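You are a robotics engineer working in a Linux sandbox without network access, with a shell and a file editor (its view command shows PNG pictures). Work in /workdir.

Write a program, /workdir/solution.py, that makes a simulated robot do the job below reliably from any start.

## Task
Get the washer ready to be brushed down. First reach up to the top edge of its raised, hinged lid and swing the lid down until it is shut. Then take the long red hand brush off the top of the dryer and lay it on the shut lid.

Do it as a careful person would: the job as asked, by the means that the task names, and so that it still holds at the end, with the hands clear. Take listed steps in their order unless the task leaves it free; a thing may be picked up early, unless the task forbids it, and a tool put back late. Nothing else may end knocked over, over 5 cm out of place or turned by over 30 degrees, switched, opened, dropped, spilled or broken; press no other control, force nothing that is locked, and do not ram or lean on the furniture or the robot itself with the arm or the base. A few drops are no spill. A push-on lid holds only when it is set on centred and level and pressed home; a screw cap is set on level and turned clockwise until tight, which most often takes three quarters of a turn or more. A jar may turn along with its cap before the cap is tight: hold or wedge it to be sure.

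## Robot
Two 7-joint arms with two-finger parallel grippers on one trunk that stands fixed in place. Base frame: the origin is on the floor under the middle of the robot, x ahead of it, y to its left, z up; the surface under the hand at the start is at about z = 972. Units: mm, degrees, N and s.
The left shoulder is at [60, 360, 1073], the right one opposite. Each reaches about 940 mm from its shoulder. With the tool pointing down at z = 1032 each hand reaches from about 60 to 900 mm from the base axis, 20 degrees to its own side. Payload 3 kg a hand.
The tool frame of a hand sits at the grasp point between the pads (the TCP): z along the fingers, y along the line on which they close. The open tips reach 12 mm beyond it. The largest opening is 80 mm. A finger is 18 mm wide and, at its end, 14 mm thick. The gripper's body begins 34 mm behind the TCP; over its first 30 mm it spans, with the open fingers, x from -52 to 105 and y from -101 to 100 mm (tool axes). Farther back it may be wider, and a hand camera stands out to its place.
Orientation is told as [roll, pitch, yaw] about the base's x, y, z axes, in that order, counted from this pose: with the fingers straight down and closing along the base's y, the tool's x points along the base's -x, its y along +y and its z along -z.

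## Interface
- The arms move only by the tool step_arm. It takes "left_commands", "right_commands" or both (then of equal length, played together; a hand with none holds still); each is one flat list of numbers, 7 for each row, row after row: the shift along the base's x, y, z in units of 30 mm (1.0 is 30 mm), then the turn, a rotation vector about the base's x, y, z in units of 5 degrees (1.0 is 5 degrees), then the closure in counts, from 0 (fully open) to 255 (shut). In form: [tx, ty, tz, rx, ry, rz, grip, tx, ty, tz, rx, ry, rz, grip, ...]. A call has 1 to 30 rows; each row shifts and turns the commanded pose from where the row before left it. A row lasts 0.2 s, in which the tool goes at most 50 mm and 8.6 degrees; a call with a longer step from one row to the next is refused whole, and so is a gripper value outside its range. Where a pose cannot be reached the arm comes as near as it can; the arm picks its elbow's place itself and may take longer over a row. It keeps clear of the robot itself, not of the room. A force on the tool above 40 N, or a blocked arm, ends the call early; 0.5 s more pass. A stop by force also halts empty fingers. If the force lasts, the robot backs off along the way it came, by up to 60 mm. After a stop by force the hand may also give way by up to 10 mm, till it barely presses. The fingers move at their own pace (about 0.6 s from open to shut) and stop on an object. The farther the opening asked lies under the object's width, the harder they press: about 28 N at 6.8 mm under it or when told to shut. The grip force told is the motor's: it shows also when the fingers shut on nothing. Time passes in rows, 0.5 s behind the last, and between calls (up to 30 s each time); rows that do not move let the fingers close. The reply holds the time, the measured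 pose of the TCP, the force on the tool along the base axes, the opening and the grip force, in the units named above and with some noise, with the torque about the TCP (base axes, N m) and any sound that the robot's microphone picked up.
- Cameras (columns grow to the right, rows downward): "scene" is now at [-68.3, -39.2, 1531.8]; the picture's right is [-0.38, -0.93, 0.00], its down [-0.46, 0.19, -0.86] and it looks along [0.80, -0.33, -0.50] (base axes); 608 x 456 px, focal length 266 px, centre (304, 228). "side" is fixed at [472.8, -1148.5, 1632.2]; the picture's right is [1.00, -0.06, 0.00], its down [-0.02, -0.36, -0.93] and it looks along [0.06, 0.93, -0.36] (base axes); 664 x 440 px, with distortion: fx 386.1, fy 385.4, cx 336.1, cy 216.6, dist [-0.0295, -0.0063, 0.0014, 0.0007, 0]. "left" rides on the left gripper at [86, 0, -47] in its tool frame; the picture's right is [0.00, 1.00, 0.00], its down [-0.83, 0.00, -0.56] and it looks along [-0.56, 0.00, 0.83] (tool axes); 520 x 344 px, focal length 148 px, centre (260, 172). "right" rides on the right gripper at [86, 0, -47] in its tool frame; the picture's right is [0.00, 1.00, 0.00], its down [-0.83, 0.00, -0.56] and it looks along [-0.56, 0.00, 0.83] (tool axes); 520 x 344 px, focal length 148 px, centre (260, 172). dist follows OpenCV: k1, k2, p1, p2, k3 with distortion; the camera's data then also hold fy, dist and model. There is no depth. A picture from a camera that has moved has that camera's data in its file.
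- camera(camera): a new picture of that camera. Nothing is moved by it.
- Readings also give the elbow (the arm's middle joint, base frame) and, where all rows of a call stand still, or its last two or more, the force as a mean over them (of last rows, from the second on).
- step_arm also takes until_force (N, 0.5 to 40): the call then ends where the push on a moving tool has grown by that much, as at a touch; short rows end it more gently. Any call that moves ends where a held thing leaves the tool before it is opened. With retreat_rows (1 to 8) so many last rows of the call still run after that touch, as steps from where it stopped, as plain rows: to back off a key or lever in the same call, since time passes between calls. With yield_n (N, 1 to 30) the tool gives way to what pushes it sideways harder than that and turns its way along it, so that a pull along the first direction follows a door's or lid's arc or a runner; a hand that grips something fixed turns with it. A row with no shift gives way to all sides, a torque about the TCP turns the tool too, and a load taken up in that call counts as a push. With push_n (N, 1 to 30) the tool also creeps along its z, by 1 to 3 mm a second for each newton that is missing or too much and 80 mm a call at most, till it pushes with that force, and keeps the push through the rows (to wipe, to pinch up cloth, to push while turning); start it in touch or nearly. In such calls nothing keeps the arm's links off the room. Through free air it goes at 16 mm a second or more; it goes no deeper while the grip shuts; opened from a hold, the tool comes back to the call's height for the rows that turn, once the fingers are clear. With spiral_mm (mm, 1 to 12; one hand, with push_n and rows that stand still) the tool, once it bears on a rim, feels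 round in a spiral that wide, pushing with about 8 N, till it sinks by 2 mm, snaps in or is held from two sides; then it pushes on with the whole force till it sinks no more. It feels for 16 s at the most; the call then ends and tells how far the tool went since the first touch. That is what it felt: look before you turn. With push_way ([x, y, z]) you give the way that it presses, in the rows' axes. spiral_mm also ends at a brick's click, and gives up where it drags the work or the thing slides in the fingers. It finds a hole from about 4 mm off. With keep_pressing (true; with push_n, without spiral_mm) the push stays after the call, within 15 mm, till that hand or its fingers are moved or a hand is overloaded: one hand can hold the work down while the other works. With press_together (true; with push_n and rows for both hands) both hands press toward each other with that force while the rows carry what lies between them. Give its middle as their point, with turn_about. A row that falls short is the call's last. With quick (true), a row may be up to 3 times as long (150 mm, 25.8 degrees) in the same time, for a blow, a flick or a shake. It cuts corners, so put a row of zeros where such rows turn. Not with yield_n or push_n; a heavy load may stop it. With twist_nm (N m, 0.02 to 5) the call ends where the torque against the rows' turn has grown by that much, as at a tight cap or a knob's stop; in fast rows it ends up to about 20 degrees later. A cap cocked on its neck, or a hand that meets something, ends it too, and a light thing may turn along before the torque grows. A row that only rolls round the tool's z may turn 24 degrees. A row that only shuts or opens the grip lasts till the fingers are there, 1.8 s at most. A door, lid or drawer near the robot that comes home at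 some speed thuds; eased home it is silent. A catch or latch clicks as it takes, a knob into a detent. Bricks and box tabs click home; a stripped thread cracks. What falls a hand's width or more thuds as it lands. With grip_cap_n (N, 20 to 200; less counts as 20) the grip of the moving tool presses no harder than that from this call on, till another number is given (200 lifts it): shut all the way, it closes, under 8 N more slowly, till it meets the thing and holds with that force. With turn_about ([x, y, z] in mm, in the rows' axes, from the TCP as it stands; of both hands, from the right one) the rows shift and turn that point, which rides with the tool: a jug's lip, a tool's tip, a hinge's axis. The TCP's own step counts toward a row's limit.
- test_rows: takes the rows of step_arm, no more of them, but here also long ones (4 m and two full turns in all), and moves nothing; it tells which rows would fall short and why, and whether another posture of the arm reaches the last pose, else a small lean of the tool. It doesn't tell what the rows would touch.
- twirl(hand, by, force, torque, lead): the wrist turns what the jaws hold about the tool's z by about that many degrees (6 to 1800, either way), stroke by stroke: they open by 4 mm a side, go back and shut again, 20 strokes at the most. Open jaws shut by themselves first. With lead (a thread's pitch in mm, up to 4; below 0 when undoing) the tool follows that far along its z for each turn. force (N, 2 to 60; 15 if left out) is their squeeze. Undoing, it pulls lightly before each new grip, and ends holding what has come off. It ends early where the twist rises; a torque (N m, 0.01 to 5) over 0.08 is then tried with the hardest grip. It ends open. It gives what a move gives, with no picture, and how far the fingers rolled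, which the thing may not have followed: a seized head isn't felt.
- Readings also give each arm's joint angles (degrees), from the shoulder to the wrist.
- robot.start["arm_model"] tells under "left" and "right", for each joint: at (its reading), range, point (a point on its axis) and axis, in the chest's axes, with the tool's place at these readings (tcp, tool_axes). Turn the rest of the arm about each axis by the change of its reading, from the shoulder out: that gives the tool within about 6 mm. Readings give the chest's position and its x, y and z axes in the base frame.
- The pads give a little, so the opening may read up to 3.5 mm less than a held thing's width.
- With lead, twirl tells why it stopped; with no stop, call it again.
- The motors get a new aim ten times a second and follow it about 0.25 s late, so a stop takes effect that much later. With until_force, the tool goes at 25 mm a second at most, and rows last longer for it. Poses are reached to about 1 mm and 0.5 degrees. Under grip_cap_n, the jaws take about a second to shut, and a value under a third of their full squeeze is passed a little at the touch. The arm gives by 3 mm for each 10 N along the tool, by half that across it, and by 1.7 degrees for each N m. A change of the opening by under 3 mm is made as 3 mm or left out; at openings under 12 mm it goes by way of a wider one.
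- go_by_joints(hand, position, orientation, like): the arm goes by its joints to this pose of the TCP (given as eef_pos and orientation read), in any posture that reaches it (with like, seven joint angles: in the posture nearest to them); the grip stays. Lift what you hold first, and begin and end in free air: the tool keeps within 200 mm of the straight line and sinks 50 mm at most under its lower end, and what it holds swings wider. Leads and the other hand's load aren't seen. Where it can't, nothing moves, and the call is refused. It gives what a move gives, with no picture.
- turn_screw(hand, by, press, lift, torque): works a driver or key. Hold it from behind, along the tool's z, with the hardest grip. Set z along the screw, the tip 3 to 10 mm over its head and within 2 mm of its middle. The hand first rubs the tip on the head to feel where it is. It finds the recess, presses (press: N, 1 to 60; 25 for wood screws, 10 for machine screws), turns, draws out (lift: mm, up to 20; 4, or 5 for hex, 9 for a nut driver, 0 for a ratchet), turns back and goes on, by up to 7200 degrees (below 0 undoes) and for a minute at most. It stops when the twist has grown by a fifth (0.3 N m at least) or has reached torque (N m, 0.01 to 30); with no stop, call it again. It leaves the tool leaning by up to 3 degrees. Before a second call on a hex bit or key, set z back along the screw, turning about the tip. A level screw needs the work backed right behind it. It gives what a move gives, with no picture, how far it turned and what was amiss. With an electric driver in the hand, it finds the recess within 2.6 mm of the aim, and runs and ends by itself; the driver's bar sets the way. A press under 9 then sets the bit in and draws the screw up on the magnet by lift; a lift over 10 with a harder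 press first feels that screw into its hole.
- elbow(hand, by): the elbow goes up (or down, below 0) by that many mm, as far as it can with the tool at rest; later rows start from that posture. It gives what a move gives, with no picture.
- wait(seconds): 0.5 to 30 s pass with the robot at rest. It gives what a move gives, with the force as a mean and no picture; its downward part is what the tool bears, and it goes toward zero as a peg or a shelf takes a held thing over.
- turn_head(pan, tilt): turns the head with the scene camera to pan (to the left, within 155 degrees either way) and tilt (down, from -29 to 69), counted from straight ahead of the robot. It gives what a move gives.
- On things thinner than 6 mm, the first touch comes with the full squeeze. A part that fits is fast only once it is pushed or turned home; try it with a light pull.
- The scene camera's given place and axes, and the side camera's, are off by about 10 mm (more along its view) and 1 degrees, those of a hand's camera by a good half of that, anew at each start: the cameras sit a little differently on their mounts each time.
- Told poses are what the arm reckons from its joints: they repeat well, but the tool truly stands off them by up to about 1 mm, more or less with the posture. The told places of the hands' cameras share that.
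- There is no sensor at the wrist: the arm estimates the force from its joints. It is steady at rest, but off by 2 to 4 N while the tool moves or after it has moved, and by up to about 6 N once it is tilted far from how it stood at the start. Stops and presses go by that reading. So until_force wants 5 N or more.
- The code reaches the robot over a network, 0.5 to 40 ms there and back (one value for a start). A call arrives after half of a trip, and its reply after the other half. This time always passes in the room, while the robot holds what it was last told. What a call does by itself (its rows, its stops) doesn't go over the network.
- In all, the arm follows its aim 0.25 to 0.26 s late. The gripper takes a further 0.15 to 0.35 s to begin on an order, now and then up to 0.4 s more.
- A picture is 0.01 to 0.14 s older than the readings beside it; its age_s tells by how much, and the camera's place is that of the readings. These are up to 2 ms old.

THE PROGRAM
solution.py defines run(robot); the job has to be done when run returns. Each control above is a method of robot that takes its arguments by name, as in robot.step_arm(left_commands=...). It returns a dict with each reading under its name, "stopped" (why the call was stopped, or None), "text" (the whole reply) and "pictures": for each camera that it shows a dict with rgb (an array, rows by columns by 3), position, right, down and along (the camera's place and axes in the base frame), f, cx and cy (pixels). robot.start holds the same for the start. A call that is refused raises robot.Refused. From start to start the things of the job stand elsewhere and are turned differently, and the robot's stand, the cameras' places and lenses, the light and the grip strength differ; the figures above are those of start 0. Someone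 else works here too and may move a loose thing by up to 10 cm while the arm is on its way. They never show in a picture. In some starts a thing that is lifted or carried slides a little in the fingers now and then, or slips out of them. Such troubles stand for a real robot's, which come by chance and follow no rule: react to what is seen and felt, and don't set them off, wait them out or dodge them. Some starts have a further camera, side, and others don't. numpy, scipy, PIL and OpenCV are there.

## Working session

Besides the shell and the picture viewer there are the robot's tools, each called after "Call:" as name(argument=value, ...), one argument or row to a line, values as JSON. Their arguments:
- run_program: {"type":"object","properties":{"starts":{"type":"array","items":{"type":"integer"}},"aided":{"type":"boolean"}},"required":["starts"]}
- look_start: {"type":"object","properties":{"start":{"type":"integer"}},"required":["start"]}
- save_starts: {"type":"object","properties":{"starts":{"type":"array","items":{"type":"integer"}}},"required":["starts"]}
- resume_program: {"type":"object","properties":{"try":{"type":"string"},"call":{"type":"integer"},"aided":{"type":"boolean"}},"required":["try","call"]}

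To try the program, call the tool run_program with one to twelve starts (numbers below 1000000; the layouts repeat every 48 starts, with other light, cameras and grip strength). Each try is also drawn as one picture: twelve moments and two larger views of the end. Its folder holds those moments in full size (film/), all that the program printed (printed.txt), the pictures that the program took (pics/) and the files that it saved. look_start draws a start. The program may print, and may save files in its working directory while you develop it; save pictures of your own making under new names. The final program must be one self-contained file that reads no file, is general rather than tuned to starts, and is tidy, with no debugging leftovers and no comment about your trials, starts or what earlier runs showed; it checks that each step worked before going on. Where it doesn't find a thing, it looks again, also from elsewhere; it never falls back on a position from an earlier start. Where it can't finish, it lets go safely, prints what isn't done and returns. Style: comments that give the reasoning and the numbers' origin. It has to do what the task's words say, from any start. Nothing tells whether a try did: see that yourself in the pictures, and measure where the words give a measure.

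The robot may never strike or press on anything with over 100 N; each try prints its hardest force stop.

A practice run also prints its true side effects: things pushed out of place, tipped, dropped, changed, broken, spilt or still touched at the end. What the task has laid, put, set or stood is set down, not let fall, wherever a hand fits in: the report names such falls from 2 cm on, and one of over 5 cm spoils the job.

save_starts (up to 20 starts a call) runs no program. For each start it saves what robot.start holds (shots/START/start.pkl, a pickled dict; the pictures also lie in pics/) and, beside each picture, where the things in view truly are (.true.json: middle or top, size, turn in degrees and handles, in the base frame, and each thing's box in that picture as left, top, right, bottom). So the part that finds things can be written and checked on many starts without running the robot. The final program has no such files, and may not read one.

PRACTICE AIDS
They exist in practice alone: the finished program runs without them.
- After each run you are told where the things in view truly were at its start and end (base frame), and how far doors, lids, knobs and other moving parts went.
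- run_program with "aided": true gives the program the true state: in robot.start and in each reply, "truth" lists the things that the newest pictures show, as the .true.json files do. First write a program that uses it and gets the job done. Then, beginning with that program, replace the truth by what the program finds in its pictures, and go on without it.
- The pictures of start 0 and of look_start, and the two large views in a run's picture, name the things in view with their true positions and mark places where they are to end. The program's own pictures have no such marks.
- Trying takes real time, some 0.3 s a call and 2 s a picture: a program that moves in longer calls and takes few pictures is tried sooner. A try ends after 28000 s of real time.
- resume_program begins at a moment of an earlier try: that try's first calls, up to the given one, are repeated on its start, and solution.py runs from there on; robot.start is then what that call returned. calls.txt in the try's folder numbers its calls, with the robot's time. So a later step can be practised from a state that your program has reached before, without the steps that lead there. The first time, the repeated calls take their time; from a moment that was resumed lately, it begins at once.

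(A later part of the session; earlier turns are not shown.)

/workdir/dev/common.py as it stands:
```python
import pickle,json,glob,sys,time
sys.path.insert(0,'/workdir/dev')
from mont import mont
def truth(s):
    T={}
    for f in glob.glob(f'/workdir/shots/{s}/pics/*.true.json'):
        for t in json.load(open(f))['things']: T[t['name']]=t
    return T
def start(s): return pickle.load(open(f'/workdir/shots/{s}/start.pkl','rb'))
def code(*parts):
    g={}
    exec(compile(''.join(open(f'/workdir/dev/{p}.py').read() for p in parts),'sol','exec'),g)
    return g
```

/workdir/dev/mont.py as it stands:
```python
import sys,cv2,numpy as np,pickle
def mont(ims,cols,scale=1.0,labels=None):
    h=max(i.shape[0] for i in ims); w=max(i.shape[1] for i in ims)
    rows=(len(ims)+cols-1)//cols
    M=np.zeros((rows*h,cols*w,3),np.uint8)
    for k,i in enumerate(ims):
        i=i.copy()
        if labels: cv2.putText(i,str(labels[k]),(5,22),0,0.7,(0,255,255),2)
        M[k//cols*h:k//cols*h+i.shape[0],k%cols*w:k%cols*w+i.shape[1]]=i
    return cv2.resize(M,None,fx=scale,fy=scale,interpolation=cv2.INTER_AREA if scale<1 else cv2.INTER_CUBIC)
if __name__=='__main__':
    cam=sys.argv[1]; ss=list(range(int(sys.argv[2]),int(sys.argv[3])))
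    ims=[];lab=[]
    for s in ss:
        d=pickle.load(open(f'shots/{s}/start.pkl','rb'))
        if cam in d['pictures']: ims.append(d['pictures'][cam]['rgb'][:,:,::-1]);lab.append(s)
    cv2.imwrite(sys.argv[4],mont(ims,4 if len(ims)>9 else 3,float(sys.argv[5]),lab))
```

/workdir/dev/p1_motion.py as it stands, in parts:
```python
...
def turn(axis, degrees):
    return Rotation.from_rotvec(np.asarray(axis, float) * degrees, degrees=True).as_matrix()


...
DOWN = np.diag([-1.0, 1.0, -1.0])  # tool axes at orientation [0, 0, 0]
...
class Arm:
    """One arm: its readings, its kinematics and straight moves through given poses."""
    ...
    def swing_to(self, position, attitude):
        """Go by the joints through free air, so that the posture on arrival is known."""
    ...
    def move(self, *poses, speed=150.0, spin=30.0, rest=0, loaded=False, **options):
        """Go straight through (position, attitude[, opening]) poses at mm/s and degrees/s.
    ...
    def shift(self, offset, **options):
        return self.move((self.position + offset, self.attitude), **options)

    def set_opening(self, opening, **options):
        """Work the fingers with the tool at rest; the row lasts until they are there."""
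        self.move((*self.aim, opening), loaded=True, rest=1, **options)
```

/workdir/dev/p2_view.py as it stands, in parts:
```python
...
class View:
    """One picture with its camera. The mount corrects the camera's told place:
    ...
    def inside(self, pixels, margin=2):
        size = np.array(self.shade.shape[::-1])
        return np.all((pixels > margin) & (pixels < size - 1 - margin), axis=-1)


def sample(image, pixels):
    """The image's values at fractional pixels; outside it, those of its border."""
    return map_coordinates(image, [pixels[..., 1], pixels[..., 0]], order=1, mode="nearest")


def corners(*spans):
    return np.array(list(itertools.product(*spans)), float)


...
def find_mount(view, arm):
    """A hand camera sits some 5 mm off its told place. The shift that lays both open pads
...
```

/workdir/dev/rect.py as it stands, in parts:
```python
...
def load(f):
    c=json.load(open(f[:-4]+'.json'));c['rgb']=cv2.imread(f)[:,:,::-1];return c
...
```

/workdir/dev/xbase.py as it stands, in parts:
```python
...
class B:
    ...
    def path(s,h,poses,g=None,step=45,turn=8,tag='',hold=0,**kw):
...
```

View /workdir/dev/m1.png

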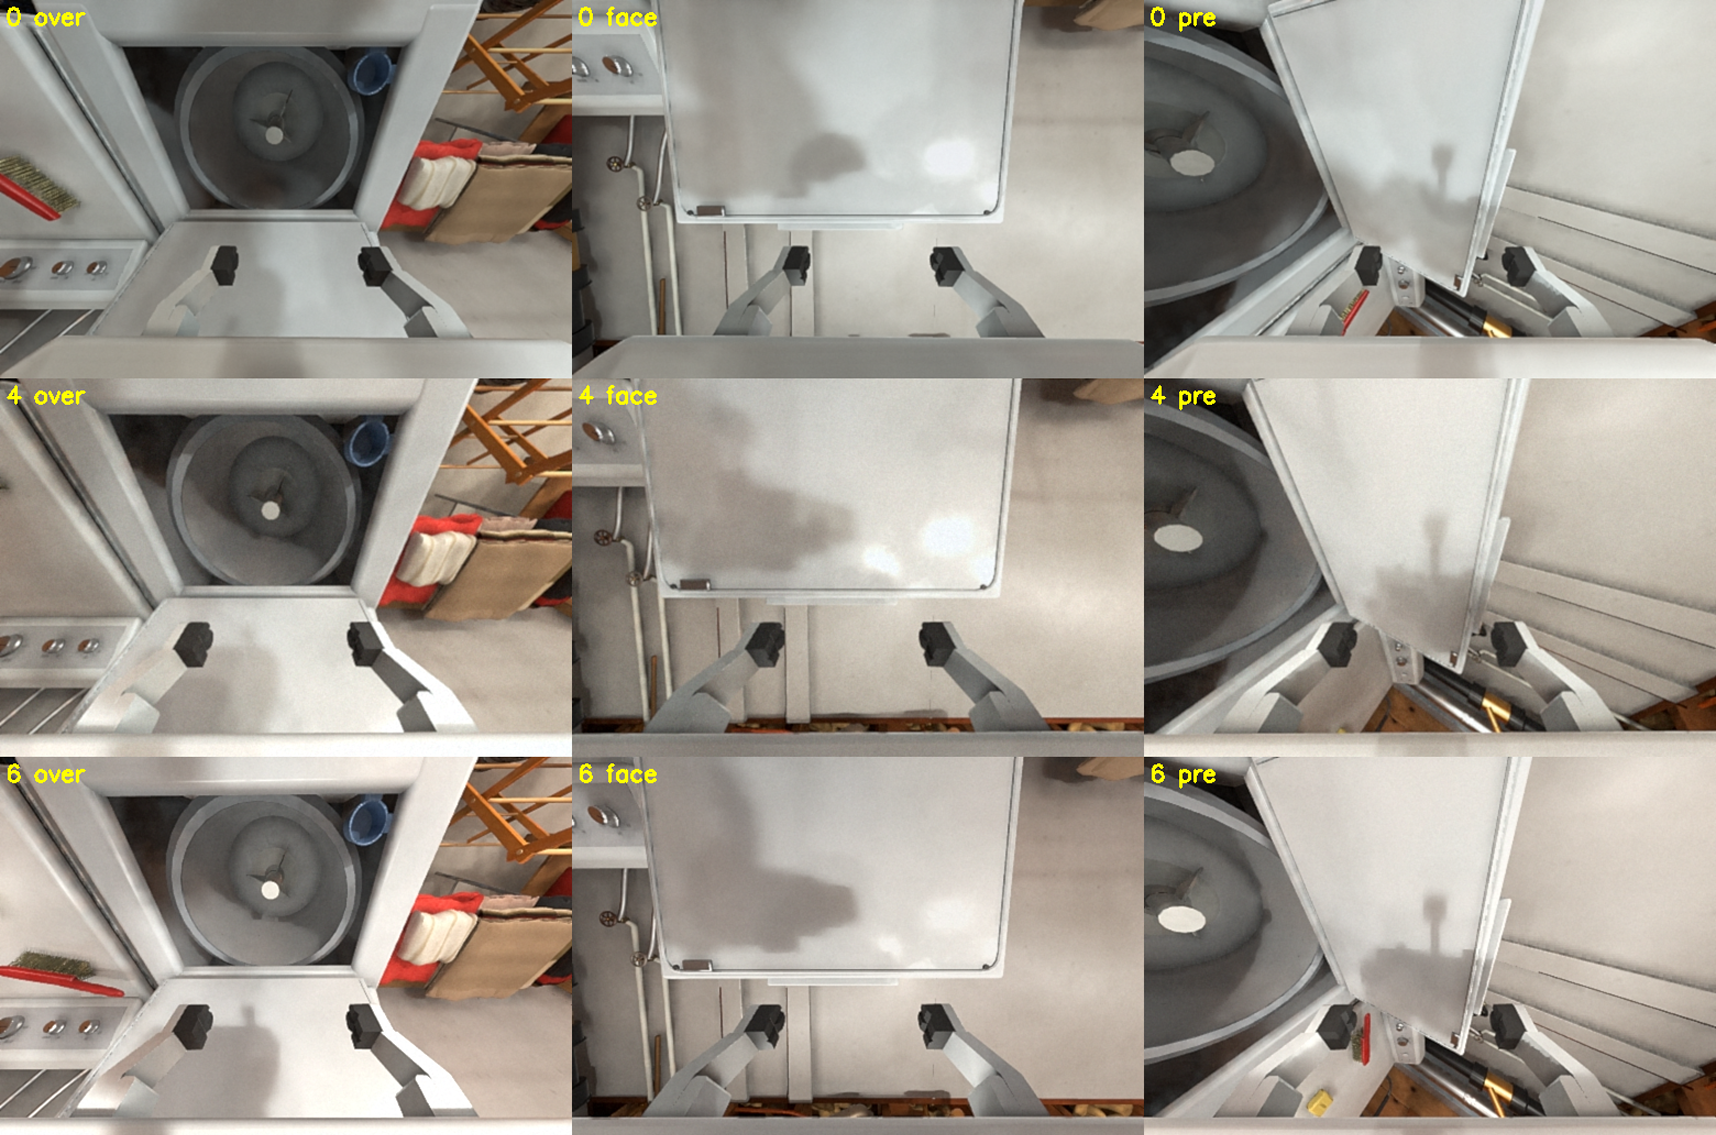

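```bash
cd /workdir && cat > dev/p3_washer.py <<'EOF'


# ----------------------------------------------------------------------------- the washer

# The machines' shapes were measured from pictures and by touch. Washer axes: the origin is the
# middle of the hinge, x points to the back, y along the hinge to the left, z up.
TOP = 972.0                            # height of the tops, as the task gives it
HINGE_RISE = 12.0                      # the hinge's axis lies this far above the tops
RIM_X, RIM_Y, RIM_Z = (-394.0, -13.3), (-242.0, 255.6), -37.4  # lower rim of the dark opening
# On the lid, r runs from the hinge to the free edge and n from its middle plane outward.
LID_LENGTH, LID_HALF_WIDTH, LID_FACE = 402.0, 278.0, 8.0
LIP_R, LIP_N = 416.0, -2.0             # lower edge of the lip, which is 220 mm wide
BUMPERS = ((382.1, -10.2, 243.5), (382.1, -10.2, -248.5))  # r, n, y of two black dots inside


class Washer:
    """The washer's place: the middle of its hinge and its turn about the vertical."""

    def __init__(self, hinge, yaw):
        self.hinge, self.yaw, self.axes = np.array(hinge, float), yaw, turn(Z, yaw)
        self.top = self.hinge[2] - HINGE_RISE
        self.lid_top = self.hinge[2] + LID_FACE

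    def at(self, local):
        return self.hinge + np.asarray(local, float) @ self.axes.T

    def local(self, points):
        return (points - self.hinge) @ self.axes

    def on_lid(self, angle, r, n, y):
        """Base-frame point of the lid when it stands open by the angle."""
        cos, sin = np.cos(np.radians(angle)), np.sin(np.radians(angle))
        return self.at(np.stack(np.broadcast_arrays(n * sin - r * cos, y, n * cos + r * sin), -1))


def search_opening(view):
    """Look all over the tops' plane for the opening, a dark rectangle in a bright frame.
    Returns (washer, score); the score is the brightness step at the second weakest side."""
    cell, probe = 5.0, 4  # mm a cell; the step is taken over 20 mm to either side of an edge
    xs, ys = np.arange(-100, 1400, cell), np.arange(-1100, 1100, cell)
    grid = corners(xs, ys, [TOP + HINGE_RISE + RIM_Z]).reshape(len(xs), len(ys), 3)
    deep, wide = (int(round((span[1] - span[0]) / cell)) for span in (RIM_X, RIM_Y))
    best = (-np.inf, None, 0.0)
    for yaw in range(-24, 25, 3):
        pixels = view.project(grid @ turn(Z, yaw).T)
        flat = np.where(view.inside(pixels), sample(view.shade, pixels), np.nan)
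        sides = []
        for axis, across, along in ((0, deep, wide), (1, wide, deep)):
            step = np.nan_to_num(np.roll(flat, -probe, axis) - np.roll(flat, probe, axis))
            size = (along, 3) if axis == 0 else (3, along)
            rise = cv2.blur(np.clip(step, -0.6, 0.6), size)
            sides += [np.roll(rise, -(across // 2), axis), -np.roll(rise, across // 2, axis)]
        sides = np.sort(sides, axis=0)
        total = sides.sum(axis=0) + sides[0] + sides[1]  # weak sides count twice
        peak = np.unravel_index(np.argmax(total), total.shape)
        if total[peak] > best[0]:
            hinge = turn(Z, yaw) @ (grid[peak] - [np.mean(RIM_X), np.mean(RIM_Y), RIM_Z])
            best = (total[peak], Washer(hinge, yaw), sides[1][peak])
    return best[1:]


def fit_opening(view, washer):
    """Lay the rim on its edges in a picture from above. The rim's known size gives the height.
    Returns (washer, share of the rim's points that lie within a pixel of an edge)."""
    xs, ys = (np.linspace(*span, 27)[1:-1] for span in (RIM_X, RIM_Y))
    rim = np.vstack([corners(RIM_X, ys, [RIM_Z]), corners(xs, RIM_Y, [RIM_Z])])
    outward = np.vstack([corners((-1, 1), 0 * ys, [0]), corners(0 * xs, (-1, 1), [0])])
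    state = np.r_[washer.hinge, washer.yaw, 0, 0, 0]  # the last three turn the camera

    def project(state, points=rim):
        return view.project(Washer(state[:3], state[3]).at(points), view.mount + np.r_[0, 0, 0, state[4:]])

    for reach in (9, 4, 2):  # pixels searched to either side of the rim
        pixels = project(state)
        normals = (project(state, rim + np.cross(outward, Z)) - pixels)[:, ::-1] * [1, -1]
        normals *= np.sum((project(state, rim + outward) - pixels) * normals, axis=1, keepdims=True)
        normals /= np.linalg.norm(normals, axis=1, keepdims=True) + 1e-9
        probes = pixels[:, None] + np.arange(-reach, reach, 0.1)[:, None] * normals[:, None]
        steps = sample(view.shade, probes + normals[:, None]) - sample(view.shade, probes - normals[:, None])
        edges = probes[np.arange(len(rim)), steps.argmax(axis=1)]
        seen = view.inside(edges) & (steps.max(axis=1) > 0.12)

        def misfit(state):  # a third of a degree on the mount weighs as much as a pixel
            return np.r_[np.sum((project(state) - edges) * normals, axis=1)[seen], 3 * state[4:]]

        state = least_squares(misfit, state, loss="soft_l1", f_scale=0.4).x
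    return Washer(state[:3], state[3]), np.sum(np.abs(misfit(state)[:-3]) < 1) / len(rim)


def find_lid_angle(view, washer):
    """The angle at which both bumpers fall on dark dots. Returns (angle, the weaker dot's depth)."""
    ring = cv2.circle(np.zeros((11, 11), np.uint8), (5, 5), 5, 1)
    dots = cv2.erode(view.shade, ring) - view.shade  # how much darker than all that is around it
    slack = np.arange(-7, 7.5, 0.5)                  # mm that the hinge may be off
    angle, along, across = corners(np.arange(75, 108, 0.2), slack, slack).T
    depths = [sample(dots, view.project(washer.on_lid(angle, r + along, n, y + across))) for r, n, y in BUMPERS]
    best = np.argmax(np.sum(depths, axis=0) + np.min(depths, axis=0))
    return angle[best], np.min(depths, axis=0)[best]
EOF
cat > dev/t3.py <<'EOF'
from common import *
globals().update(code('p1_motion','p2_view','p3_washer'))
np.set_printoptions(precision=1,suppress=True,linewidth=200)
class A:
    def __init__(s,p,R): s.position=np.array(p);s.attitude=R
for s in range(32):
    d=start(s);H=np.array(truth(s)['washer lid']['pivot']);o=[]
    for cam in d['pictures']:
        t=time.time();w,sc=search_opening(View(d['pictures'][cam]));o.append(f"{cam} {(w.hinge-H)[:2].round()} {w.yaw} {sc:.2f}")
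    print(s,*o,sep=' | ')
print(time.time()-t)
for s in (0,4,5,6,9,14):
    d=pickle.load(open(f'/workdir/runs/009_start{s}/data.pkl','rb'));H=np.array(d['truth']['washer lid']['pivot'])
    v={x['tag']:x for x in d['views']}
    V=View(v['over']['pic']);V.mount,c=find_mount(V,A(v['over']['p'],v['over']['R']))
    w,sc=search_opening(V);t=time.time();w2,sh=fit_opening(V,w);t1=time.time()
    a,dp=find_lid_angle(View(v['face']['pic'],V.mount),w2)
    print(s,w.hinge-H,w.yaw,round(sc,2),'|',w2.hinge-H,round(w2.yaw,2),sh,'|',round(a,1),round(dp,2),w2.on_lid(a,416,0,0)-Washer(H,0).on_lid(92,416,0,0),round(t1-t,2),round(time.time()-t1,2))
EOF
cd dev; python3 t3.py
```

```text
0 | scene [16.  8.] 0 0.58 | right [-2. 14.] 3 0.25 | left [16. 18.] 0 0.50 | side [ 1. 48.] 0 0.57
1 | scene [-9.  8.] 0 0.55 | right [ 6. 18.] 0 0.24 | left [  1. -12.] 0 0.45 | side [-24. -12.] 0 0.58
2 | scene [-19.  18.] 0 0.56 | right [ 8. 15.] 3 0.28 | left [16.  3.] 0 0.49 | side [ 11. -27.] 0 0.58
3 | scene [  6. -17.] 0 0.57 | right [-4. -2.] 0 0.40 | left [ 1. 13.] 0 0.57 | side [ 1. 33.] 0 0.50
4 | scene [-9. 23.] 0 0.57 | right [21. 33.] 0 0.11 | left [ 1. -7.] 0 0.58 | side [ -9. -12.] 0 0.37
5 | scene [1. 8.] 0 0.57 | right [ 6. 23.] 0 0.33 | left [11.  3.] 0 0.40 | side [ 6. 23.] 0 0.59
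6 | scene [  6. -22.] 0 0.50 | right [11. 28.] 0 0.22 | left [ 6. -7.] 0 0.58 | side [ 16. -12.] 0 0.33
7 | scene [-14.  23.] 0 0.55 | right [ 6. 23.] 0 0.10 | left [  1. -12.] 0 0.59 | side [ 16. -12.] 0 0.34
8 | scene [-4.  3.] 0 0.57 | right [16.  8.] 0 0.34 | left [11.  3.] 0 0.46 | side [26. -7.] 0 0.43
9 | scene [-19. -32.] 0 0.54 | right [ 8. 20.] 3 0.12 | left [-4. -2.] 0 0.58 | side [  1. -12.] 0 0.35
10 | scene [31. 23.] 0 0.57 | right [-4. 13.] 0 0.21 | left [  1. -12.] 0 0.59 | side [21. -2.] 0 0.34
11 | scene [26. 28.] 0 0.55 | right [-4.  8.] 0 0.11 | left [ 1. -2.] 0 0.59 | side [ 21. -22.] 0 0.37
12 | scene [ 1. -7.] 0 0.53 | right [ 6. 38.] 0 0.20 | left [11. 13.] 0 0.59 | side [ 1. 13.] 0 0.34
13 | scene [-9. -7.] 0 0.53 | right [  6. -12.] 0 0.25 | left [ 1. -2.] 0 0.58 | side [6. 3.] 0 0.32
14 | scene [ 21. -17.] 0 0.58 | right [ 6. 13.] 0 0.26 | left [  6. -12.] 0 0.44 | side [-9. 18.] 0 0.56
15 | scene [-44.  13.] 0 0.50 | right [ 11. -12.] 0 0.37 | left [11.  3.] 0 0.45 | side [-456. -295.] 3 0.28
16 | scene [-14.  -2.] 0 0.53 | right [ 4. 10.] 3 0.26 | left [6. 3.] 0 0.43 | side [21. 68.] 0 0.53
17 | scene [-4.  3.] 0 0.58 | right [1. 3.] 0 0.34 | left [11.  3.] 0 0.57 | side [16. -7.] 0 0.33
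18 | scene [21. 23.] 0 0.57 | right [  678. -1347.] -3 0.09 | left [-4.  8.] 0 0.56 | side [  6. -17.] 0 0.39
19 | scene [-19.  13.] 0 0.52 | right [16.  3.] 0 0.35 | left [ 6. -2.] 0 0.46 | side [11. 23.] 0 0.56
20 | scene [21. 28.] 0 0.55 | right [ 458. -154.] 18 0.11 | left [11. -2.] 0 0.58 | side [ -9. -22.] 0 0.37
21 | scene [11. 23.] 0 0.59 | right [ 9. 10.] 3 0.28 | left [11. -2.] 0 0.48 | side [ 6. 33.] 0 0.54
22 | scene [16.  8.] 0 0.58 | right [11.  3.] 0 0.25 | left [11. -2.] 0 0.40 | side [ -89. -622.] 0 0.25
23 | scene [-14.  -2.] 0 0.58 | right [-2. 19.] 3 0.24 | left [6. 8.] 0 0.47 | side [  1. -17.] 0 0.33
24 | scene [ 1. 18.] 0 0.58 | right [16.  3.] 0 0.31 | left [16.  3.] 0 0.48 | side [  117. -1466.] -18 0.20
25 | scene [-4.  8.] 0 0.51 | right [-9. 18.] 0 0.10 | left [6. 3.] 0 0.59 | side [  6. -22.] 0 0.33
26 | scene [  1. -17.] 0 0.58 | right [6. 3.] 0 0.42 | left [11.  3.] 0 0.57 | side [  6. -57.] 0 0.42
27 | scene [ 6. 23.] 0 0.56 | right [21. 23.] 0 0.24 | left [ 1. -2.] 0 0.56 | side [-4. -7.] 0 0.31
28 | scene [-2. 15.] 3 0.50 | right [ 136. -612.] 0 0.09 | left [1. 3.] 0 0.57 | side [  11. -140.] 3 0.30
29 | scene [26. 13.] 0 0.54 | right [ 1. 28.] 0 0.21 | left [ 1. 13.] 0 0.59 | side [  6. -32.] 0 0.57
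30 | scene [21. -2.] 0 0.58 | right [11. 13.] 0 0.27 | left [16. 13.] 0 0.50 | side [41. 68.] 0 0.54
31 | scene [11.  8.] 0 0.57 | right [ 3. 15.] 3 0.25 | left [16.  8.] 0 0.49 | side [ 6. 38.] 0 0.56
0.5033633708953857
0 [5.6 8.2 0. ] 0 0.6 | [ 0.3  0.9 -1.3] -0.07 0.94 | 92.0 0.4 [ 0.3  0.9 -1.3] 0.03 0.07
4 [0.6 3.2 0. ] 0 0.59 | [ 0.5  0.9 -2.5] -0.18 0.87 | 92.0 0.45 [ 0.5  0.8 -2.5] 0.02 0.07
5 [ 0.6 -1.8  0. ] 0 0.59 | [-1.4 -0.1 -0.7] -0.18 0.95 | 92.2 0.38 [ 0.  -0.2 -0.8] 0.02 0.08
6 [5.6 3.2 0. ] 0 0.58 | [-2.1  3.9 -2.1] 0.44 0.94 | 92.2 0.41 [-0.6  4.  -2.1] 0.02 0.07
9 [0.6 3.2 0. ] 0 0.59 | [-1.4  1.8 -0.8] 0.3 0.96 | 92.2 0.41 [ 0.   1.9 -0.9] 0.02 0.07
14 [0.6 3.2 0. ] 0 0.58 | [-0.4 -0.3 -1.1] -0.22 0.94 | 92.4 0.38 [ 2.5 -0.3 -1.2] 0.02 0.07
```

```bash
cd /workdir && cat > dev/t2.py <<'EOF'
from common import *
import numpy as np,cv2
ims=[];lab=[]
for s in [0,4,9,14]:
    d=pickle.load(open(f'/workdir/runs/009_start{s}/data.pkl','rb'))
    for v in d['views']:
        if v['tag'] in('b0','b90','balong'): ims.append(v['pic']['rgb'][:,:,::-1]);lab.append(f"{s} {v['tag']}")
cv2.imwrite('/workdir/dev/m1.png',mont(ims,3,1.1,lab))
EOF
cd dev; python3 t2.py; cd ..; python3 - <<'EOF'
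import sys;sys.path.insert(0,'dev')
from common import *
import numpy as np
for s in range(32):
    T=truth(s);H=np.array(T['washer lid']['pivot']);B=T['hand brush'];c=np.array(B['centre']);h=np.array(B['handles'][0])
    d=c-h
    print(s,H[:2],'brush',c[:2],'rel',(c-H)[:2],'head dir',round(np.degrees(np.arctan2(d[1],d[0]))),'dist',round(np.hypot(c[0]-60,c[1]+360)), 'lid ctr dist',round(np.hypot(H[0]-205-60,H[1]+360)))
EOF
```

```text
0 [788.  50.] brush [ 607. -532.] rel [-181. -582.] head dir 19 dist 573 lid ctr dist 665
1 [788.  50.] brush [ 661. -484.] rel [-127. -534.] head dir -1 dist 614 lid ctr dist 665
2 [788.  50.] brush [ 506. -493.] rel [-282. -543.] head dir 173 dist 465 lid ctr dist 665
3 [838.  50.] brush [ 845. -502.] rel [   7. -552.] head dir 124 dist 798 lid ctr dist 705
4 [888. 350.] brush [ 575. -257.] rel [-313. -607.] head dir 87 dist 525 lid ctr dist 945
5 [788.   0.] brush [ 670. -689.] rel [-118. -689.] head dir 47 dist 693 lid ctr dist 635
6 [888. 250.] brush [ 854. -242.] rel [ -34. -492.] head dir -104 dist 803 lid ctr dist 872
7 [888. 350.] brush [ 863. -394.] rel [ -25. -744.] head dir 75 dist 804 lid ctr dist 945
8 [788.  50.] brush [ 704. -730.] rel [ -84. -780.] head dir -115 dist 743 lid ctr dist 665
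9 [788. 250.] brush [ 477. -243.] rel [-311. -493.] head dir 2 dist 433 lid ctr dist 804
10 [888. 250.] brush [ 851. -211.] rel [ -37. -461.] head dir 152 dist 805 lid ctr dist 872
11 [838. 300.] brush [ 698. -164.] rel [-140. -464.] head dir -35 dist 667 lid ctr dist 874
12 [888. 250.] brush [ 761. -241.] rel [-127. -491.] head dir -92 dist 711 lid ctr dist 872
13 [838. 200.] brush [ 618. -404.] rel [-220. -604.] head dir 38 dist 560 lid ctr dist 801
14 [788.  50.] brush [ 535. -483.] rel [-253. -533.] head dir -36 dist 491 lid ctr dist 665
15 [788.  50.] brush [ 507. -448.] rel [-281. -498.] head dir 42 dist 456 lid ctr dist 665
16 [788.  50.] brush [ 550. -523.] rel [-238. -573.] head dir 159 dist 516 lid ctr dist 665
17 [838. 100.] brush [ 620. -338.] rel [-218. -438.] head dir 3 dist 560 lid ctr dist 735
18 [838. 400.] brush [ 792. -397.] rel [ -46. -797.] head dir 46 dist 733 lid ctr dist 952
19 [788.  50.] brush [ 648. -480.] rel [-140. -530.] head dir 136 dist 600 lid ctr dist 665
20 [838. 400.] brush [ 568. -350.] rel [-270. -750.] head dir 168 dist 508 lid ctr dist 952
21 [788.  50.] brush [ 648. -435.] rel [-140. -485.] head dir 38 dist 593 lid ctr dist 665
22 [788.  50.] brush [ 522. -461.] rel [-266. -511.] head dir -171 dist 473 lid ctr dist 665
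23 [788.  50.] brush [ 534. -514.] rel [-254. -564.] head dir 116 dist 498 lid ctr dist 665
24 [788.  50.] brush [ 438. -439.] rel [-350. -489.] head dir -119 dist 386 lid ctr dist 665
25 [838. 300.] brush [ 769. -307.] rel [ -69. -607.] head dir 70 dist 711 lid ctr dist 874
26 [838.  50.] brush [ 531. -458.] rel [-307. -508.] head dir -133 dist 481 lid ctr dist 705
27 [888. 250.] brush [ 583. -246.] rel [-305. -496.] head dir -175 dist 535 lid ctr dist 872
28 [788. 250.] brush [ 802. -266.] rel [  14. -516.] head dir -120 dist 748 lid ctr dist 804
29 [888. 250.] brush [ 818. -294.] rel [ -70. -544.] head dir 1 dist 761 lid ctr dist 872
30 [788.  50.] brush [ 469. -601.] rel [-319. -651.] head dir 44 dist 475 lid ctr dist 665
31 [788.  50.] brush [ 764. -485.] rel [ -24. -535.] head dir -59 dist 715 lid ctr dist 665
```

View /workdir/dev/m1.png

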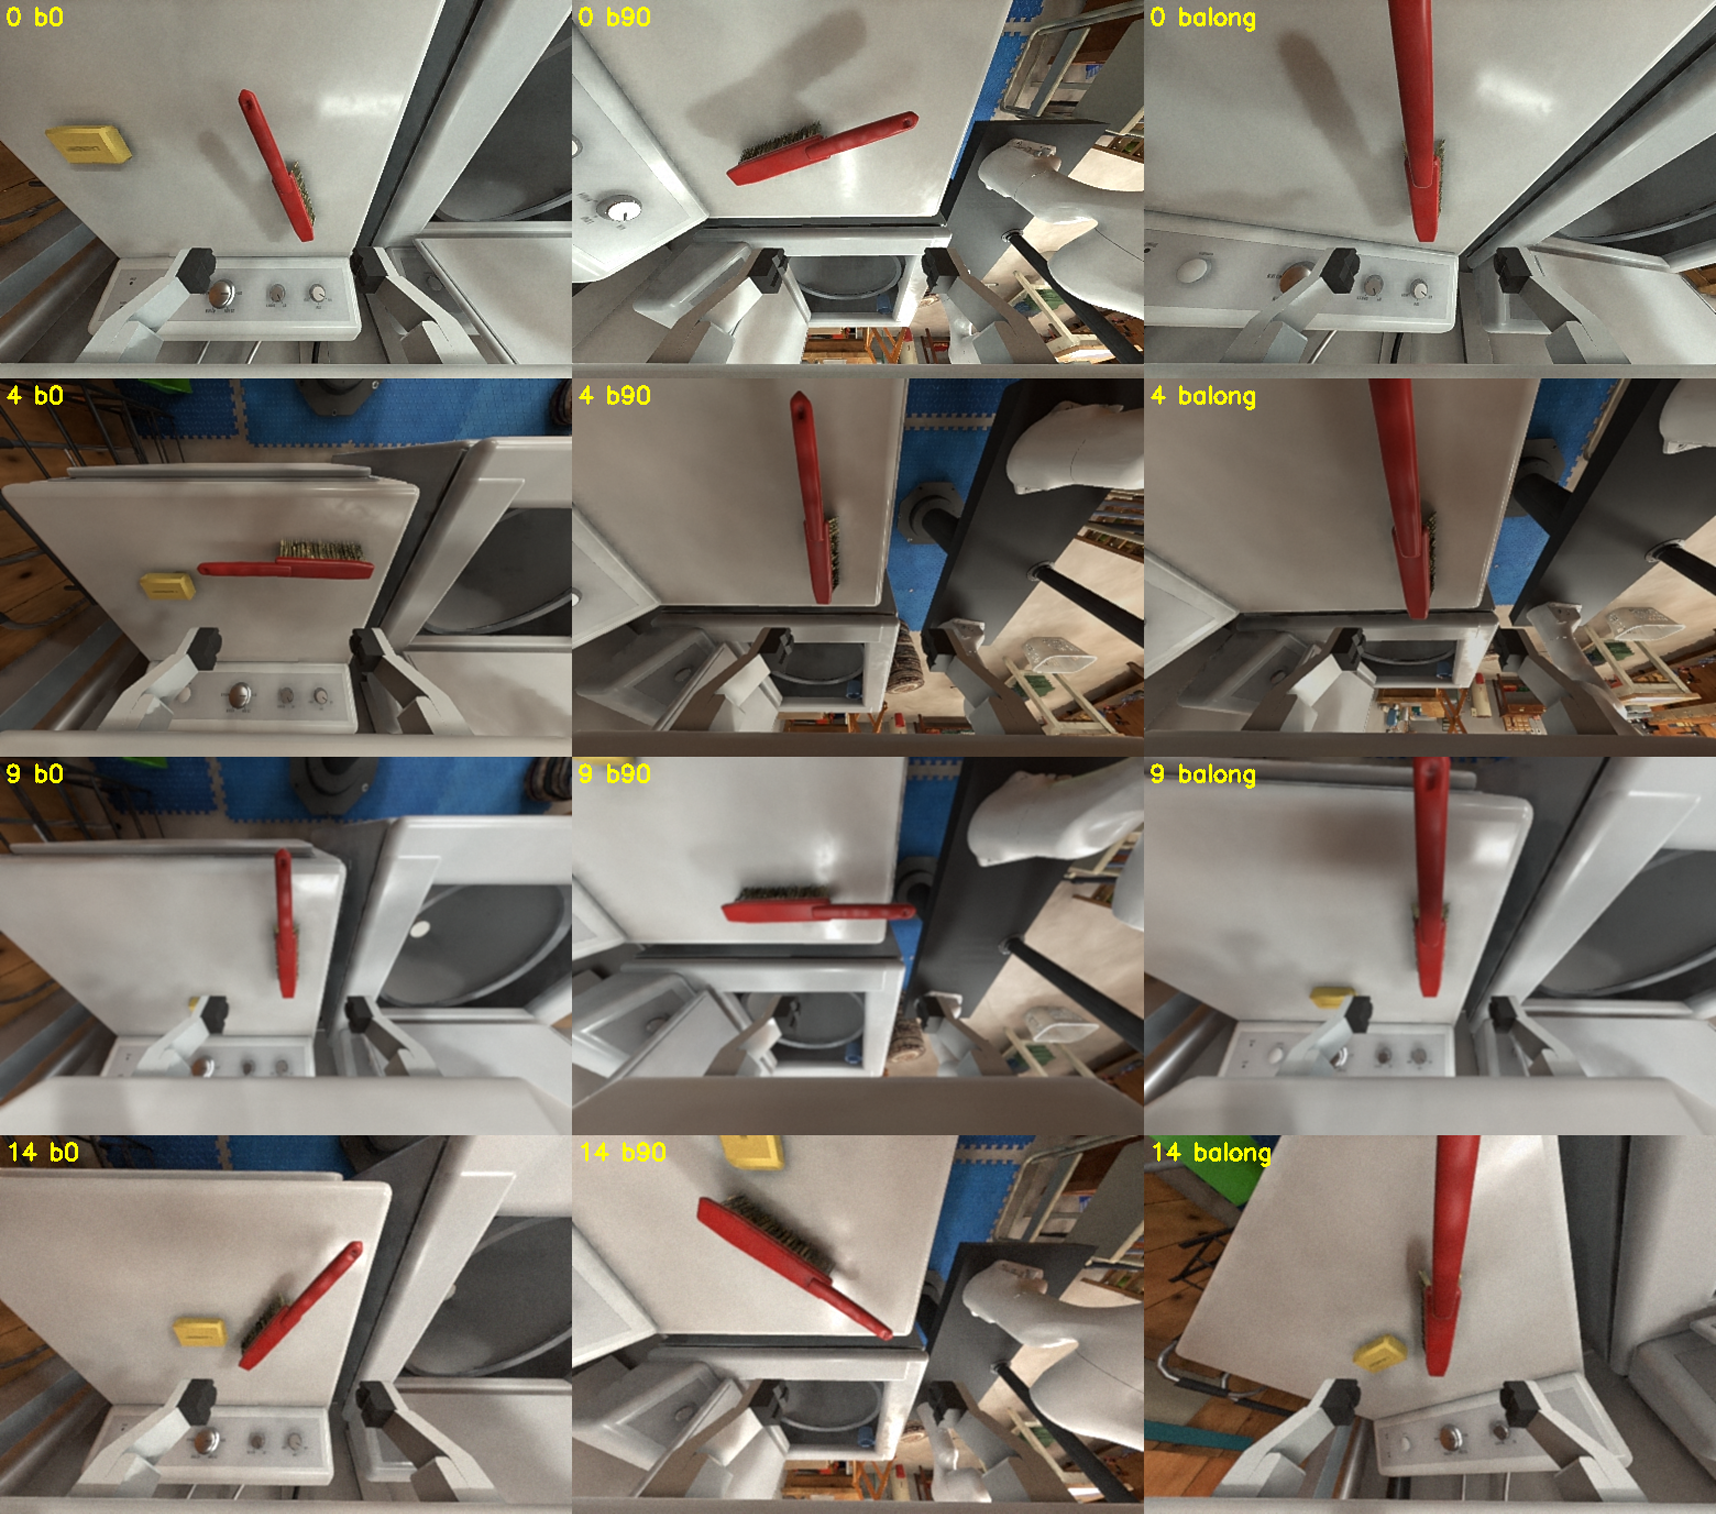

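```bash
cd /workdir && cat > dev/t4.py <<'EOF'
from common import *
globals().update(code('p1_motion','p2_view','p3_washer'))
np.set_printoptions(precision=1,suppress=True,linewidth=200)
class A:
    def __init__(s,p,R): s.position=np.array(p);s.attitude=R
D=[]
for s in (0,4,5,9,14):
    d=pickle.load(open(f'/workdir/runs/009_start{s}/data.pkl','rb'));B=d['truth']['hand brush']
    c=np.array(B['centre']);h=np.array(B['handles'][0]);dd=c-h;y0=np.degrees(np.arctan2(dd[1],dd[0]))
    yaw=B['yaw']+180*round((y0-B['yaw'])/180);c[2]=972
    vs=[v for v in d['views'] if v['cam']=='right']
    ms=[find_mount(View(v['pic']),A(v['p'],v['R']))[0] for v in vs];m=np.median(ms,0);print(s,np.array(ms)[:,:3].std(0),m[:3])
    for v in vs: D.append(dict(s=s,tag=v['tag'],pic=v['pic'],m=m,c=c,yaw=yaw,p=v['p'],R=v['R']))
pickle.dump(D,open('bviews.pkl','wb'))
xs,ys,zs=np.arange(-155,156,1.),np.arange(-25,26,1.),np.arange(25,95,1.)
G=corners(xs,ys,zs);acc=np.zeros(len(G));n=np.zeros(len(G))
for e in D:
    V=View(e['pic'],e['m']);rgb=V.rgb.astype(np.float32)
    red=(rgb[...,0]-rgb[...,1])/(rgb[...,0]+10)
    px=V.project(e['c']+G@turn(Z,e['yaw']).T);ins=V.inside(px)
    acc+=ins*(sample(red,px)<0.38);n+=ins
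occ=(acc<=1.5).reshape(len(xs),len(ys),len(zs))
for i in range(5,len(xs),8):
    if occ[i].any():
        yy,zz=np.nonzero(occ[i]);print(xs[i],'y',ys[yy.min()],ys[yy.max()],'z',zs[zz.min()],zs[zz.max()],end=' | ')
im=[occ.any(1).T[::-1],occ[:,25].T[::-1],occ.any(2).T]
im=np.vstack([np.pad(i,3) for i in im]+[np.pad(np.hstack([occ[i].T[::-1] for i in(25,75,135,180,230,280)]),((3,3),(3,8)))])
cv2.imwrite('m1.png',cv2.resize(im.astype(np.uint8)*255,None,fx=4,fy=4,interpolation=cv2.INTER_NEAREST))
EOF
cd dev; python3 t4.py
```

```text
0 [0.5 0.3 0.3] [ 1.4 -1.2  1.9]
4 [0.7 0.2 0.3] [ 0.2 -4.  -2.6]
5 [0.3 0.3 0.6] [ 0.2 -4.4  7.7]
9 [0.5 0.7 0.5] [  0.2  -1.6 -20.5]
14 [0.6 0.3 0. ] [-0.2  2.   5.8]
-134.0 y -6.0 7.0 z 42.0 73.0 | -126.0 y -7.0 8.0 z 40.0 80.0 | -118.0 y -7.0 8.0 z 39.0 81.0 | -110.0 y -8.0 9.0 z 39.0 82.0 | -102.0 y -8.0 9.0 z 37.0 82.0 | -94.0 y -8.0 10.0 z 36.0 81.0 | -86.0 y -9.0 10.0 z 35.0 80.0 | -78.0 y -9.0 10.0 z 33.0 81.0 | -70.0 y -9.0 10.0 z 34.0 80.0 | -62.0 y -9.0 10.0 z 34.0 79.0 | -54.0 y -9.0 10.0 z 33.0 78.0 | -46.0 y -9.0 10.0 z 32.0 78.0 | -38.0 y -10.0 11.0 z 31.0 77.0 | -30.0 y -10.0 11.0 z 30.0 76.0 | -22.0 y -11.0 11.0 z 27.0 77.0 | -14.0 y -15.0 16.0 z 25.0 79.0 | -6.0 y -16.0 17.0 z 25.0 79.0 | 2.0 y -16.0 17.0 z 25.0 79.0 | 10.0 y -16.0 17.0 z 25.0 80.0 | 18.0 y -17.0 17.0 z 25.0 80.0 | 26.0 y -16.0 17.0 z 25.0 80.0 | 34.0 y -17.0 17.0 z 25.0 80.0 | 42.0 y -16.0 17.0 z 25.0 80.0 | 50.0 y -16.0 17.0 z 25.0 80.0 | 58.0 y -16.0 17.0 z 25.0 79.0 | 66.0 y -16.0 17.0 z 25.0 80.0 | 74.0 y -16.0 17.0 z 25.0 80.0 | 82.0 y -16.0 17.0 z 25.0 79.0 | 90.0 y -16.0 17.0 z 25.0 79.0 | 98.0 y -16.0 16.0 z 25.0 76.0 | 106.0 y -15.0 16.0 z 25.0 73.0 | 114.0 y -15.0 15.0 z 25.0 69.0 | 122.0 y -14.0 14.0 z 25.0 64.0 | 130.0 y -13.0 13.0 z 25.0 60.0 |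 138.0 y -11.0 12.0 z 25.0 55.0 | 146.0 y -9.0 7.0 z 25.0 46.0 | 154.0 y -6.0 0.0 z 25.0 34.0 | 
```

View /workdir/dev/m1.png

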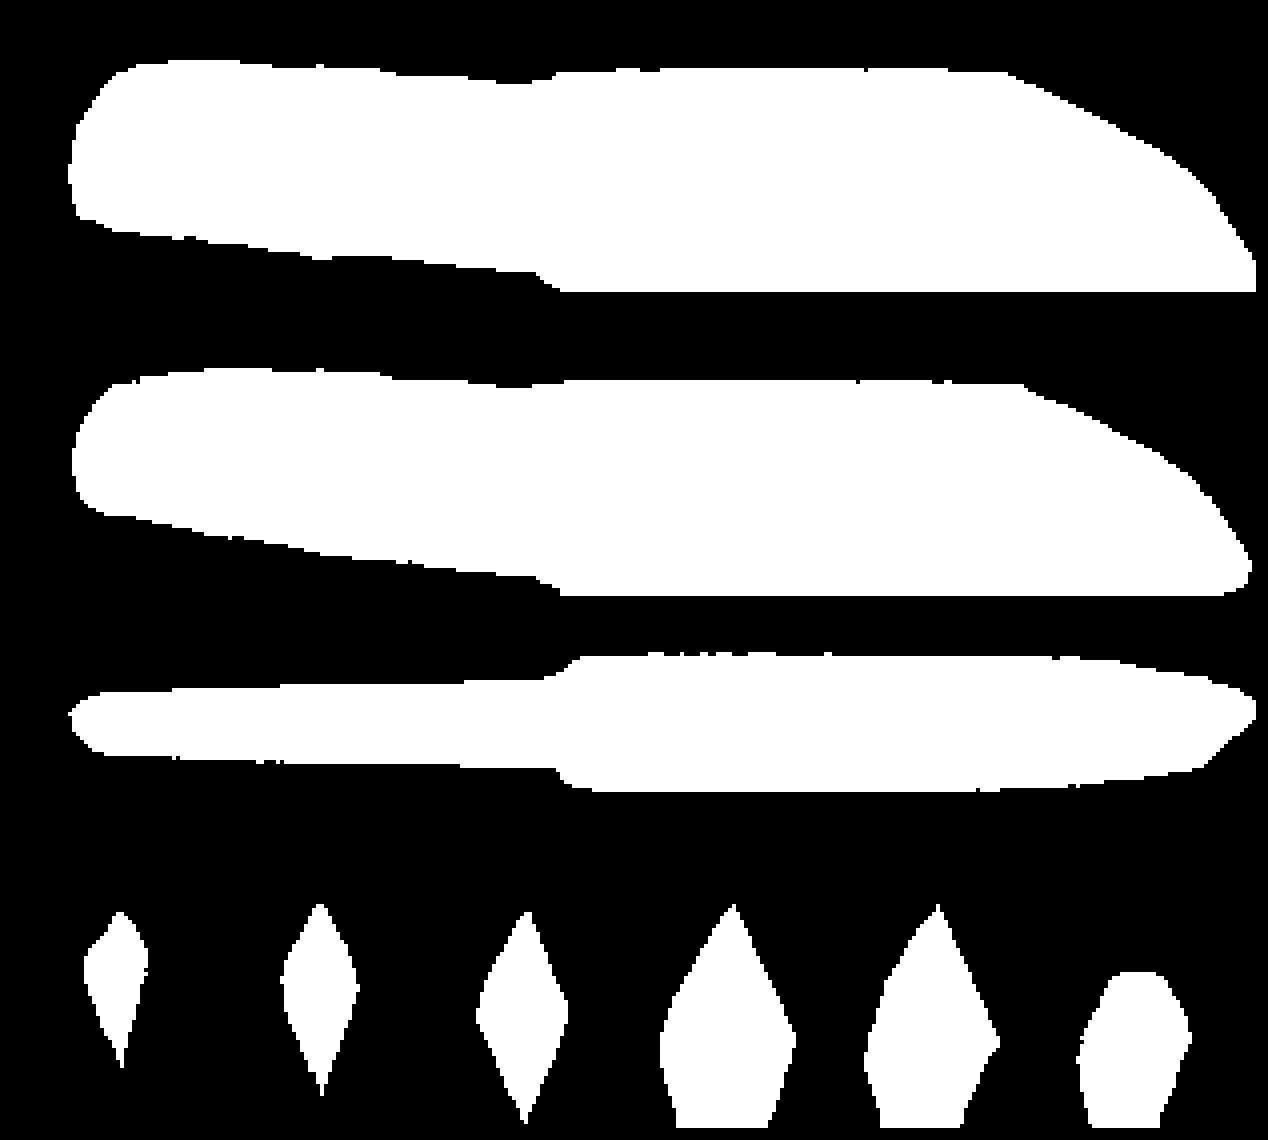

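```bash
cd /workdir && cat > dev/x.py <<'EOF'
import pickle
def run(robot):
    T={t['name']:t for t in robot.start['truth']}
    H=np.array(T['washer lid']['pivot']);B=T['hand brush']
    L,Rr=Arm(robot,'left'),Arm(robot,'right')
    data={'truth':T,'views':[]}
    def snap(arm,tag,cam=None):
        r=robot.camera(camera=cam or arm.name)
        data['views'].append(dict(tag=tag,cam=cam or arm.name,pic=r['pictures'][cam or arm.name],p=arm.position,R=arm.attitude,q=arm.joints))
        b=[t for t in r.get('truth',[]) if t['name']=='hand brush']
        print(tag,arm.reply['clock'],arm.position,arm.width,arm.reply['right_contact_force'],arm.reply['right_moment'],[(t['centre'],t['yaw'],t['tilt'],t['foot_top_z']) for t in b])
    c=np.array(B['centre']);h=np.array(B['handles'][0]);dd=c-h;y0=np.degrees(np.arctan2(dd[1],dd[0]))
    yaw=B['yaw']+180*round((y0-B['yaw'])/180);c[2]=972
    R=turn(Y,-40)@DOWN
    Rr.swing_to(c+[-90,0,250],R);snap(Rr,'s0')
    Rr.move((c+[-90,0,140],R));snap(Rr,'s1')
    Rr.move((c+[-90,0,90],R));snap(Rr,'s2')
    Rr.move((c+[-70,70,85],R));snap(Rr,'s3')
    Rr.move((c+[-70,-70,85],R));snap(Rr,'s4')
    Rr.move((c+[-90,0,250],R))
    G=turn(Z,yaw)@DOWN;g=c+turn(Z,yaw)@[35,0,52]
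    Rr.swing_to(g+[0,0,120],G);snap(Rr,'hover')
    print(Rr.move((g+[0,0,40],G)));snap(Rr,'low')
    print(Rr.move((g,G),until_force=10));snap(Rr,'at')
    Rr.reply=robot.wait(seconds=1);snap(Rr,'w0')
    Rr.set_opening(0);snap(Rr,'shut');print(Rr.reply['text'])
    print(Rr.move((g+[0,0,42],G),loaded=True,speed=80));Rr.reply=robot.wait(seconds=2);snap(Rr,'up');snap(Rr,'up','scene')
    G2=turn(Z,-60)@G
    print(Rr.move((g+[60,-30,42],G2),loaded=True));Rr.reply=robot.wait(seconds=2);snap(Rr,'moved')
    print(Rr.move((g+[60,-30,-10],G2),loaded=True,until_force=8));snap(Rr,'down')
    Rr.set_opening(80);snap(Rr,'open')
    Rr.shift([0,0,100]);snap(Rr,'end')
    pickle.dump(data,open('data.pkl','wb'))
EOF
cat dev/p1_motion.py dev/x.py > solution.py
```

```text
(no output)
```

Call:
run_program(
  starts=[4],
  aided=true,
)

```text
start 4: the program ran to its end; ended at 33 s after 34 calls; force stops 0; side effects: none; picture: runs/010_start4/film.png
truly, at the start (base frame, mm): washer lid middle [896.0, 349.0, 1189.0], turned to 92.0 degrees (shut 0.0, open 104.0); hand brush middle [575.0, -257.0, 1011.0], turned 87.0 degrees; laundry soap bar middle [650.0, -506.0, 987.0], turned -90.0 degrees
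truly, at the end (base frame, mm): washer lid middle [896.0, 349.0, 1189.0], turned to 92.0 degrees (shut 0.0, open 104.0); hand brush middle [608.0, -268.0, 1011.0], turned 27.0 degrees; laundry soap bar middle [650.0, -506.0, 987.0], turned -90.0 degrees; dryer wrinkle care dial middle [1004.0, -256.0, 1058.0], turned to 0.0 degrees (shut 0.0, open 60.0); dryer heat dial middle [1004.0, -156.0, 1058.0], turned to 0.0 degrees (shut 0.0, open 120.0); dryer timer dial middle [1004.0, -396.0, 1058.0], turned to -0.0 degrees (shut 0.0, open 180.0)
truly, parts that move: washer lid turns from 0 (shut) to 104 (open) degrees: 92 at the start, 92 to 92 on the way, 92 at the end; dryer door turns from 0 (shut) to 115 (open) degrees: 0 at the start, 0 to 0 on the way, 0 at the end; dryer wrinkle care dial turns from 0 (shut) to 60 (open) degrees: 0 at the start, 0 to 0 on the way, 0 at the end; dryer heat dial turns from 0 (shut) to 120 (open) degrees: 0 at the start, 0 to 0 on the way, 0 at the end; dryer timer dial turns from 0 (shut) to 180 (open) degrees: -0 at the start, -0 to -0 on the way, -0 at the end
0], 87.0, 0, [972.0, 1050.0])]
hover 12.3 [ 577.  -221.6 1144. ] 80.0 [-3.4, 2.6, 0.2] [-0.25, -0.42, 0.01] [([575.0, -257.0, 1011.0], 87.0, 0, [972.0, 1050.0])]
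None
low 13.4 [ 575.5 -222.8 1063.6] 80.0 [-1.1, 2.3, -0.1] [-0.28, -0.18, -0.02] [([575.0, -257.0, 1011.0], 87.0, 0, [972.0, 1050.0])]
None
at 15.5 [ 577.9 -221.8 1024.5] 80.0 [0.6, 1.1, -0.2] [-0.04, -0.05, 0.02] [([575.0, -257.0, 1011.0], 87.0, 0, [972.0, 1050.0])]
w0 17.1 [ 577.9 -221.7 1024.5] 80.0 [0.9, 1.2, -0.3] [-0.08, -0.03, 0.03] [([575.0, -257.0, 1011.0], 87.0, 0, [972.0, 1050.0])]
shut 18.6 [ 577.9 -221.7 1024.4] 36.2 [0.6, 1.3, -0.5] [-0.08, -0.06, 0.07] [([577.0, -257.0, 1011.0], 87.0, 1, [972.0, 1050.0])]
clock: 18.6
left_eef_pos: [258.1, 215.8, 1561.8]
left_orientation: [0.0, 0.1, -0.1]
left_contact_force: [-0.3, 2.0, -0.5]
left_mean force: [-0.27, 2.01, -0.5]
left_moment: [-0.02, -0.13, 0.03]
left_grip_width: 80.0
left_gripper_force: 0.0
left_joint angles: [28.7, -9.9, 4.7, 41.3, 1.6, 148.6, 34.5]
left_elbow: [80.0, 341.1, 1398.0]
right_eef_pos: [577.9, -221.7, 1024.4]
right_orientation: [0.2, 0.0, 87.0]
right_contact_force: [0.6, 1.3, -0.5]
right_mean force: [0.7, 1.24, -0.33]
right_moment: [-0.08, -0.06, 0.07]
right_grip_width: 36.2
right_gripper_force: 37.1
right_joint angles: [15.3, 1.1, -0.4, 124.4, 0.1, 54.7, -72.1]
right_elbow: [144.9, -337.0, 1387.2]
right joints allow a turn about the tool's z of: [190.0, -130.0]
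chest position: [0.1, 0.1, 1073.1]
chest axes: [[1.0, 0.0, 0.0], [0.0, 1.0, 0.0], [0.0, 0.0, 1.0]]
head pan, tilt: [-4.0, 29.7]
None
up 22.2 [ 577.8 -221.8 1066. ] 36.2 [-1.3, 1.4, -4.5] [-0.2, -0.26, 0.0] [([576.0, -257.0, 1053.0], 87.0, 1, [1014.0, 1092.0])]
up 22.2 [ 577.8 -221.8 1066. ] 36.2 [-1.3, 1.4, -4.5] [-0.2, -0.26, 0.0] [([576.0, -257.0, 1053.0], 87.0, 1, [1014.0, 1092.0])]
None
moved 27.2 [ 638.3 -252.  1066.4] 36.2 [-2.4, 2.0, -4.0] [-0.28, -0.33, 0.01] [([608.0, -268.0, 1053.0], 27.0, 1, [1013.0, 1093.0])]
stopped in row 2 (right hand): the force on the tool changed by as much as was asked; the commanded pose now lies on the row's line, as far along as the tool got
down 29.8 [ 638.4 -251.8 1024.3] 35.8 [1.0, 3.4, -0.6] [-0.33, -0.05, -0.01] [([608.0, -268.0, 1011.0], 27.0, 1, [972.0, 1050.0])]
open 31.4 [ 638.  -251.9 1024.3] 79.7 [1.4, 2.8, 0.7] [-0.34, 0.03, 0.04] [([608.0, -268.0, 1011.0], 27.0, 0, [972.0, 1050.0])]
end 32.7 [ 637.5 -251.7 1124.5] 79.7 [0.9, 2.5, -1.2] [-0.29, -0.15, -0.02] [([608.0, -268.0, 1011.0], 27.0, 0, [972.0, 1050.0])]
```

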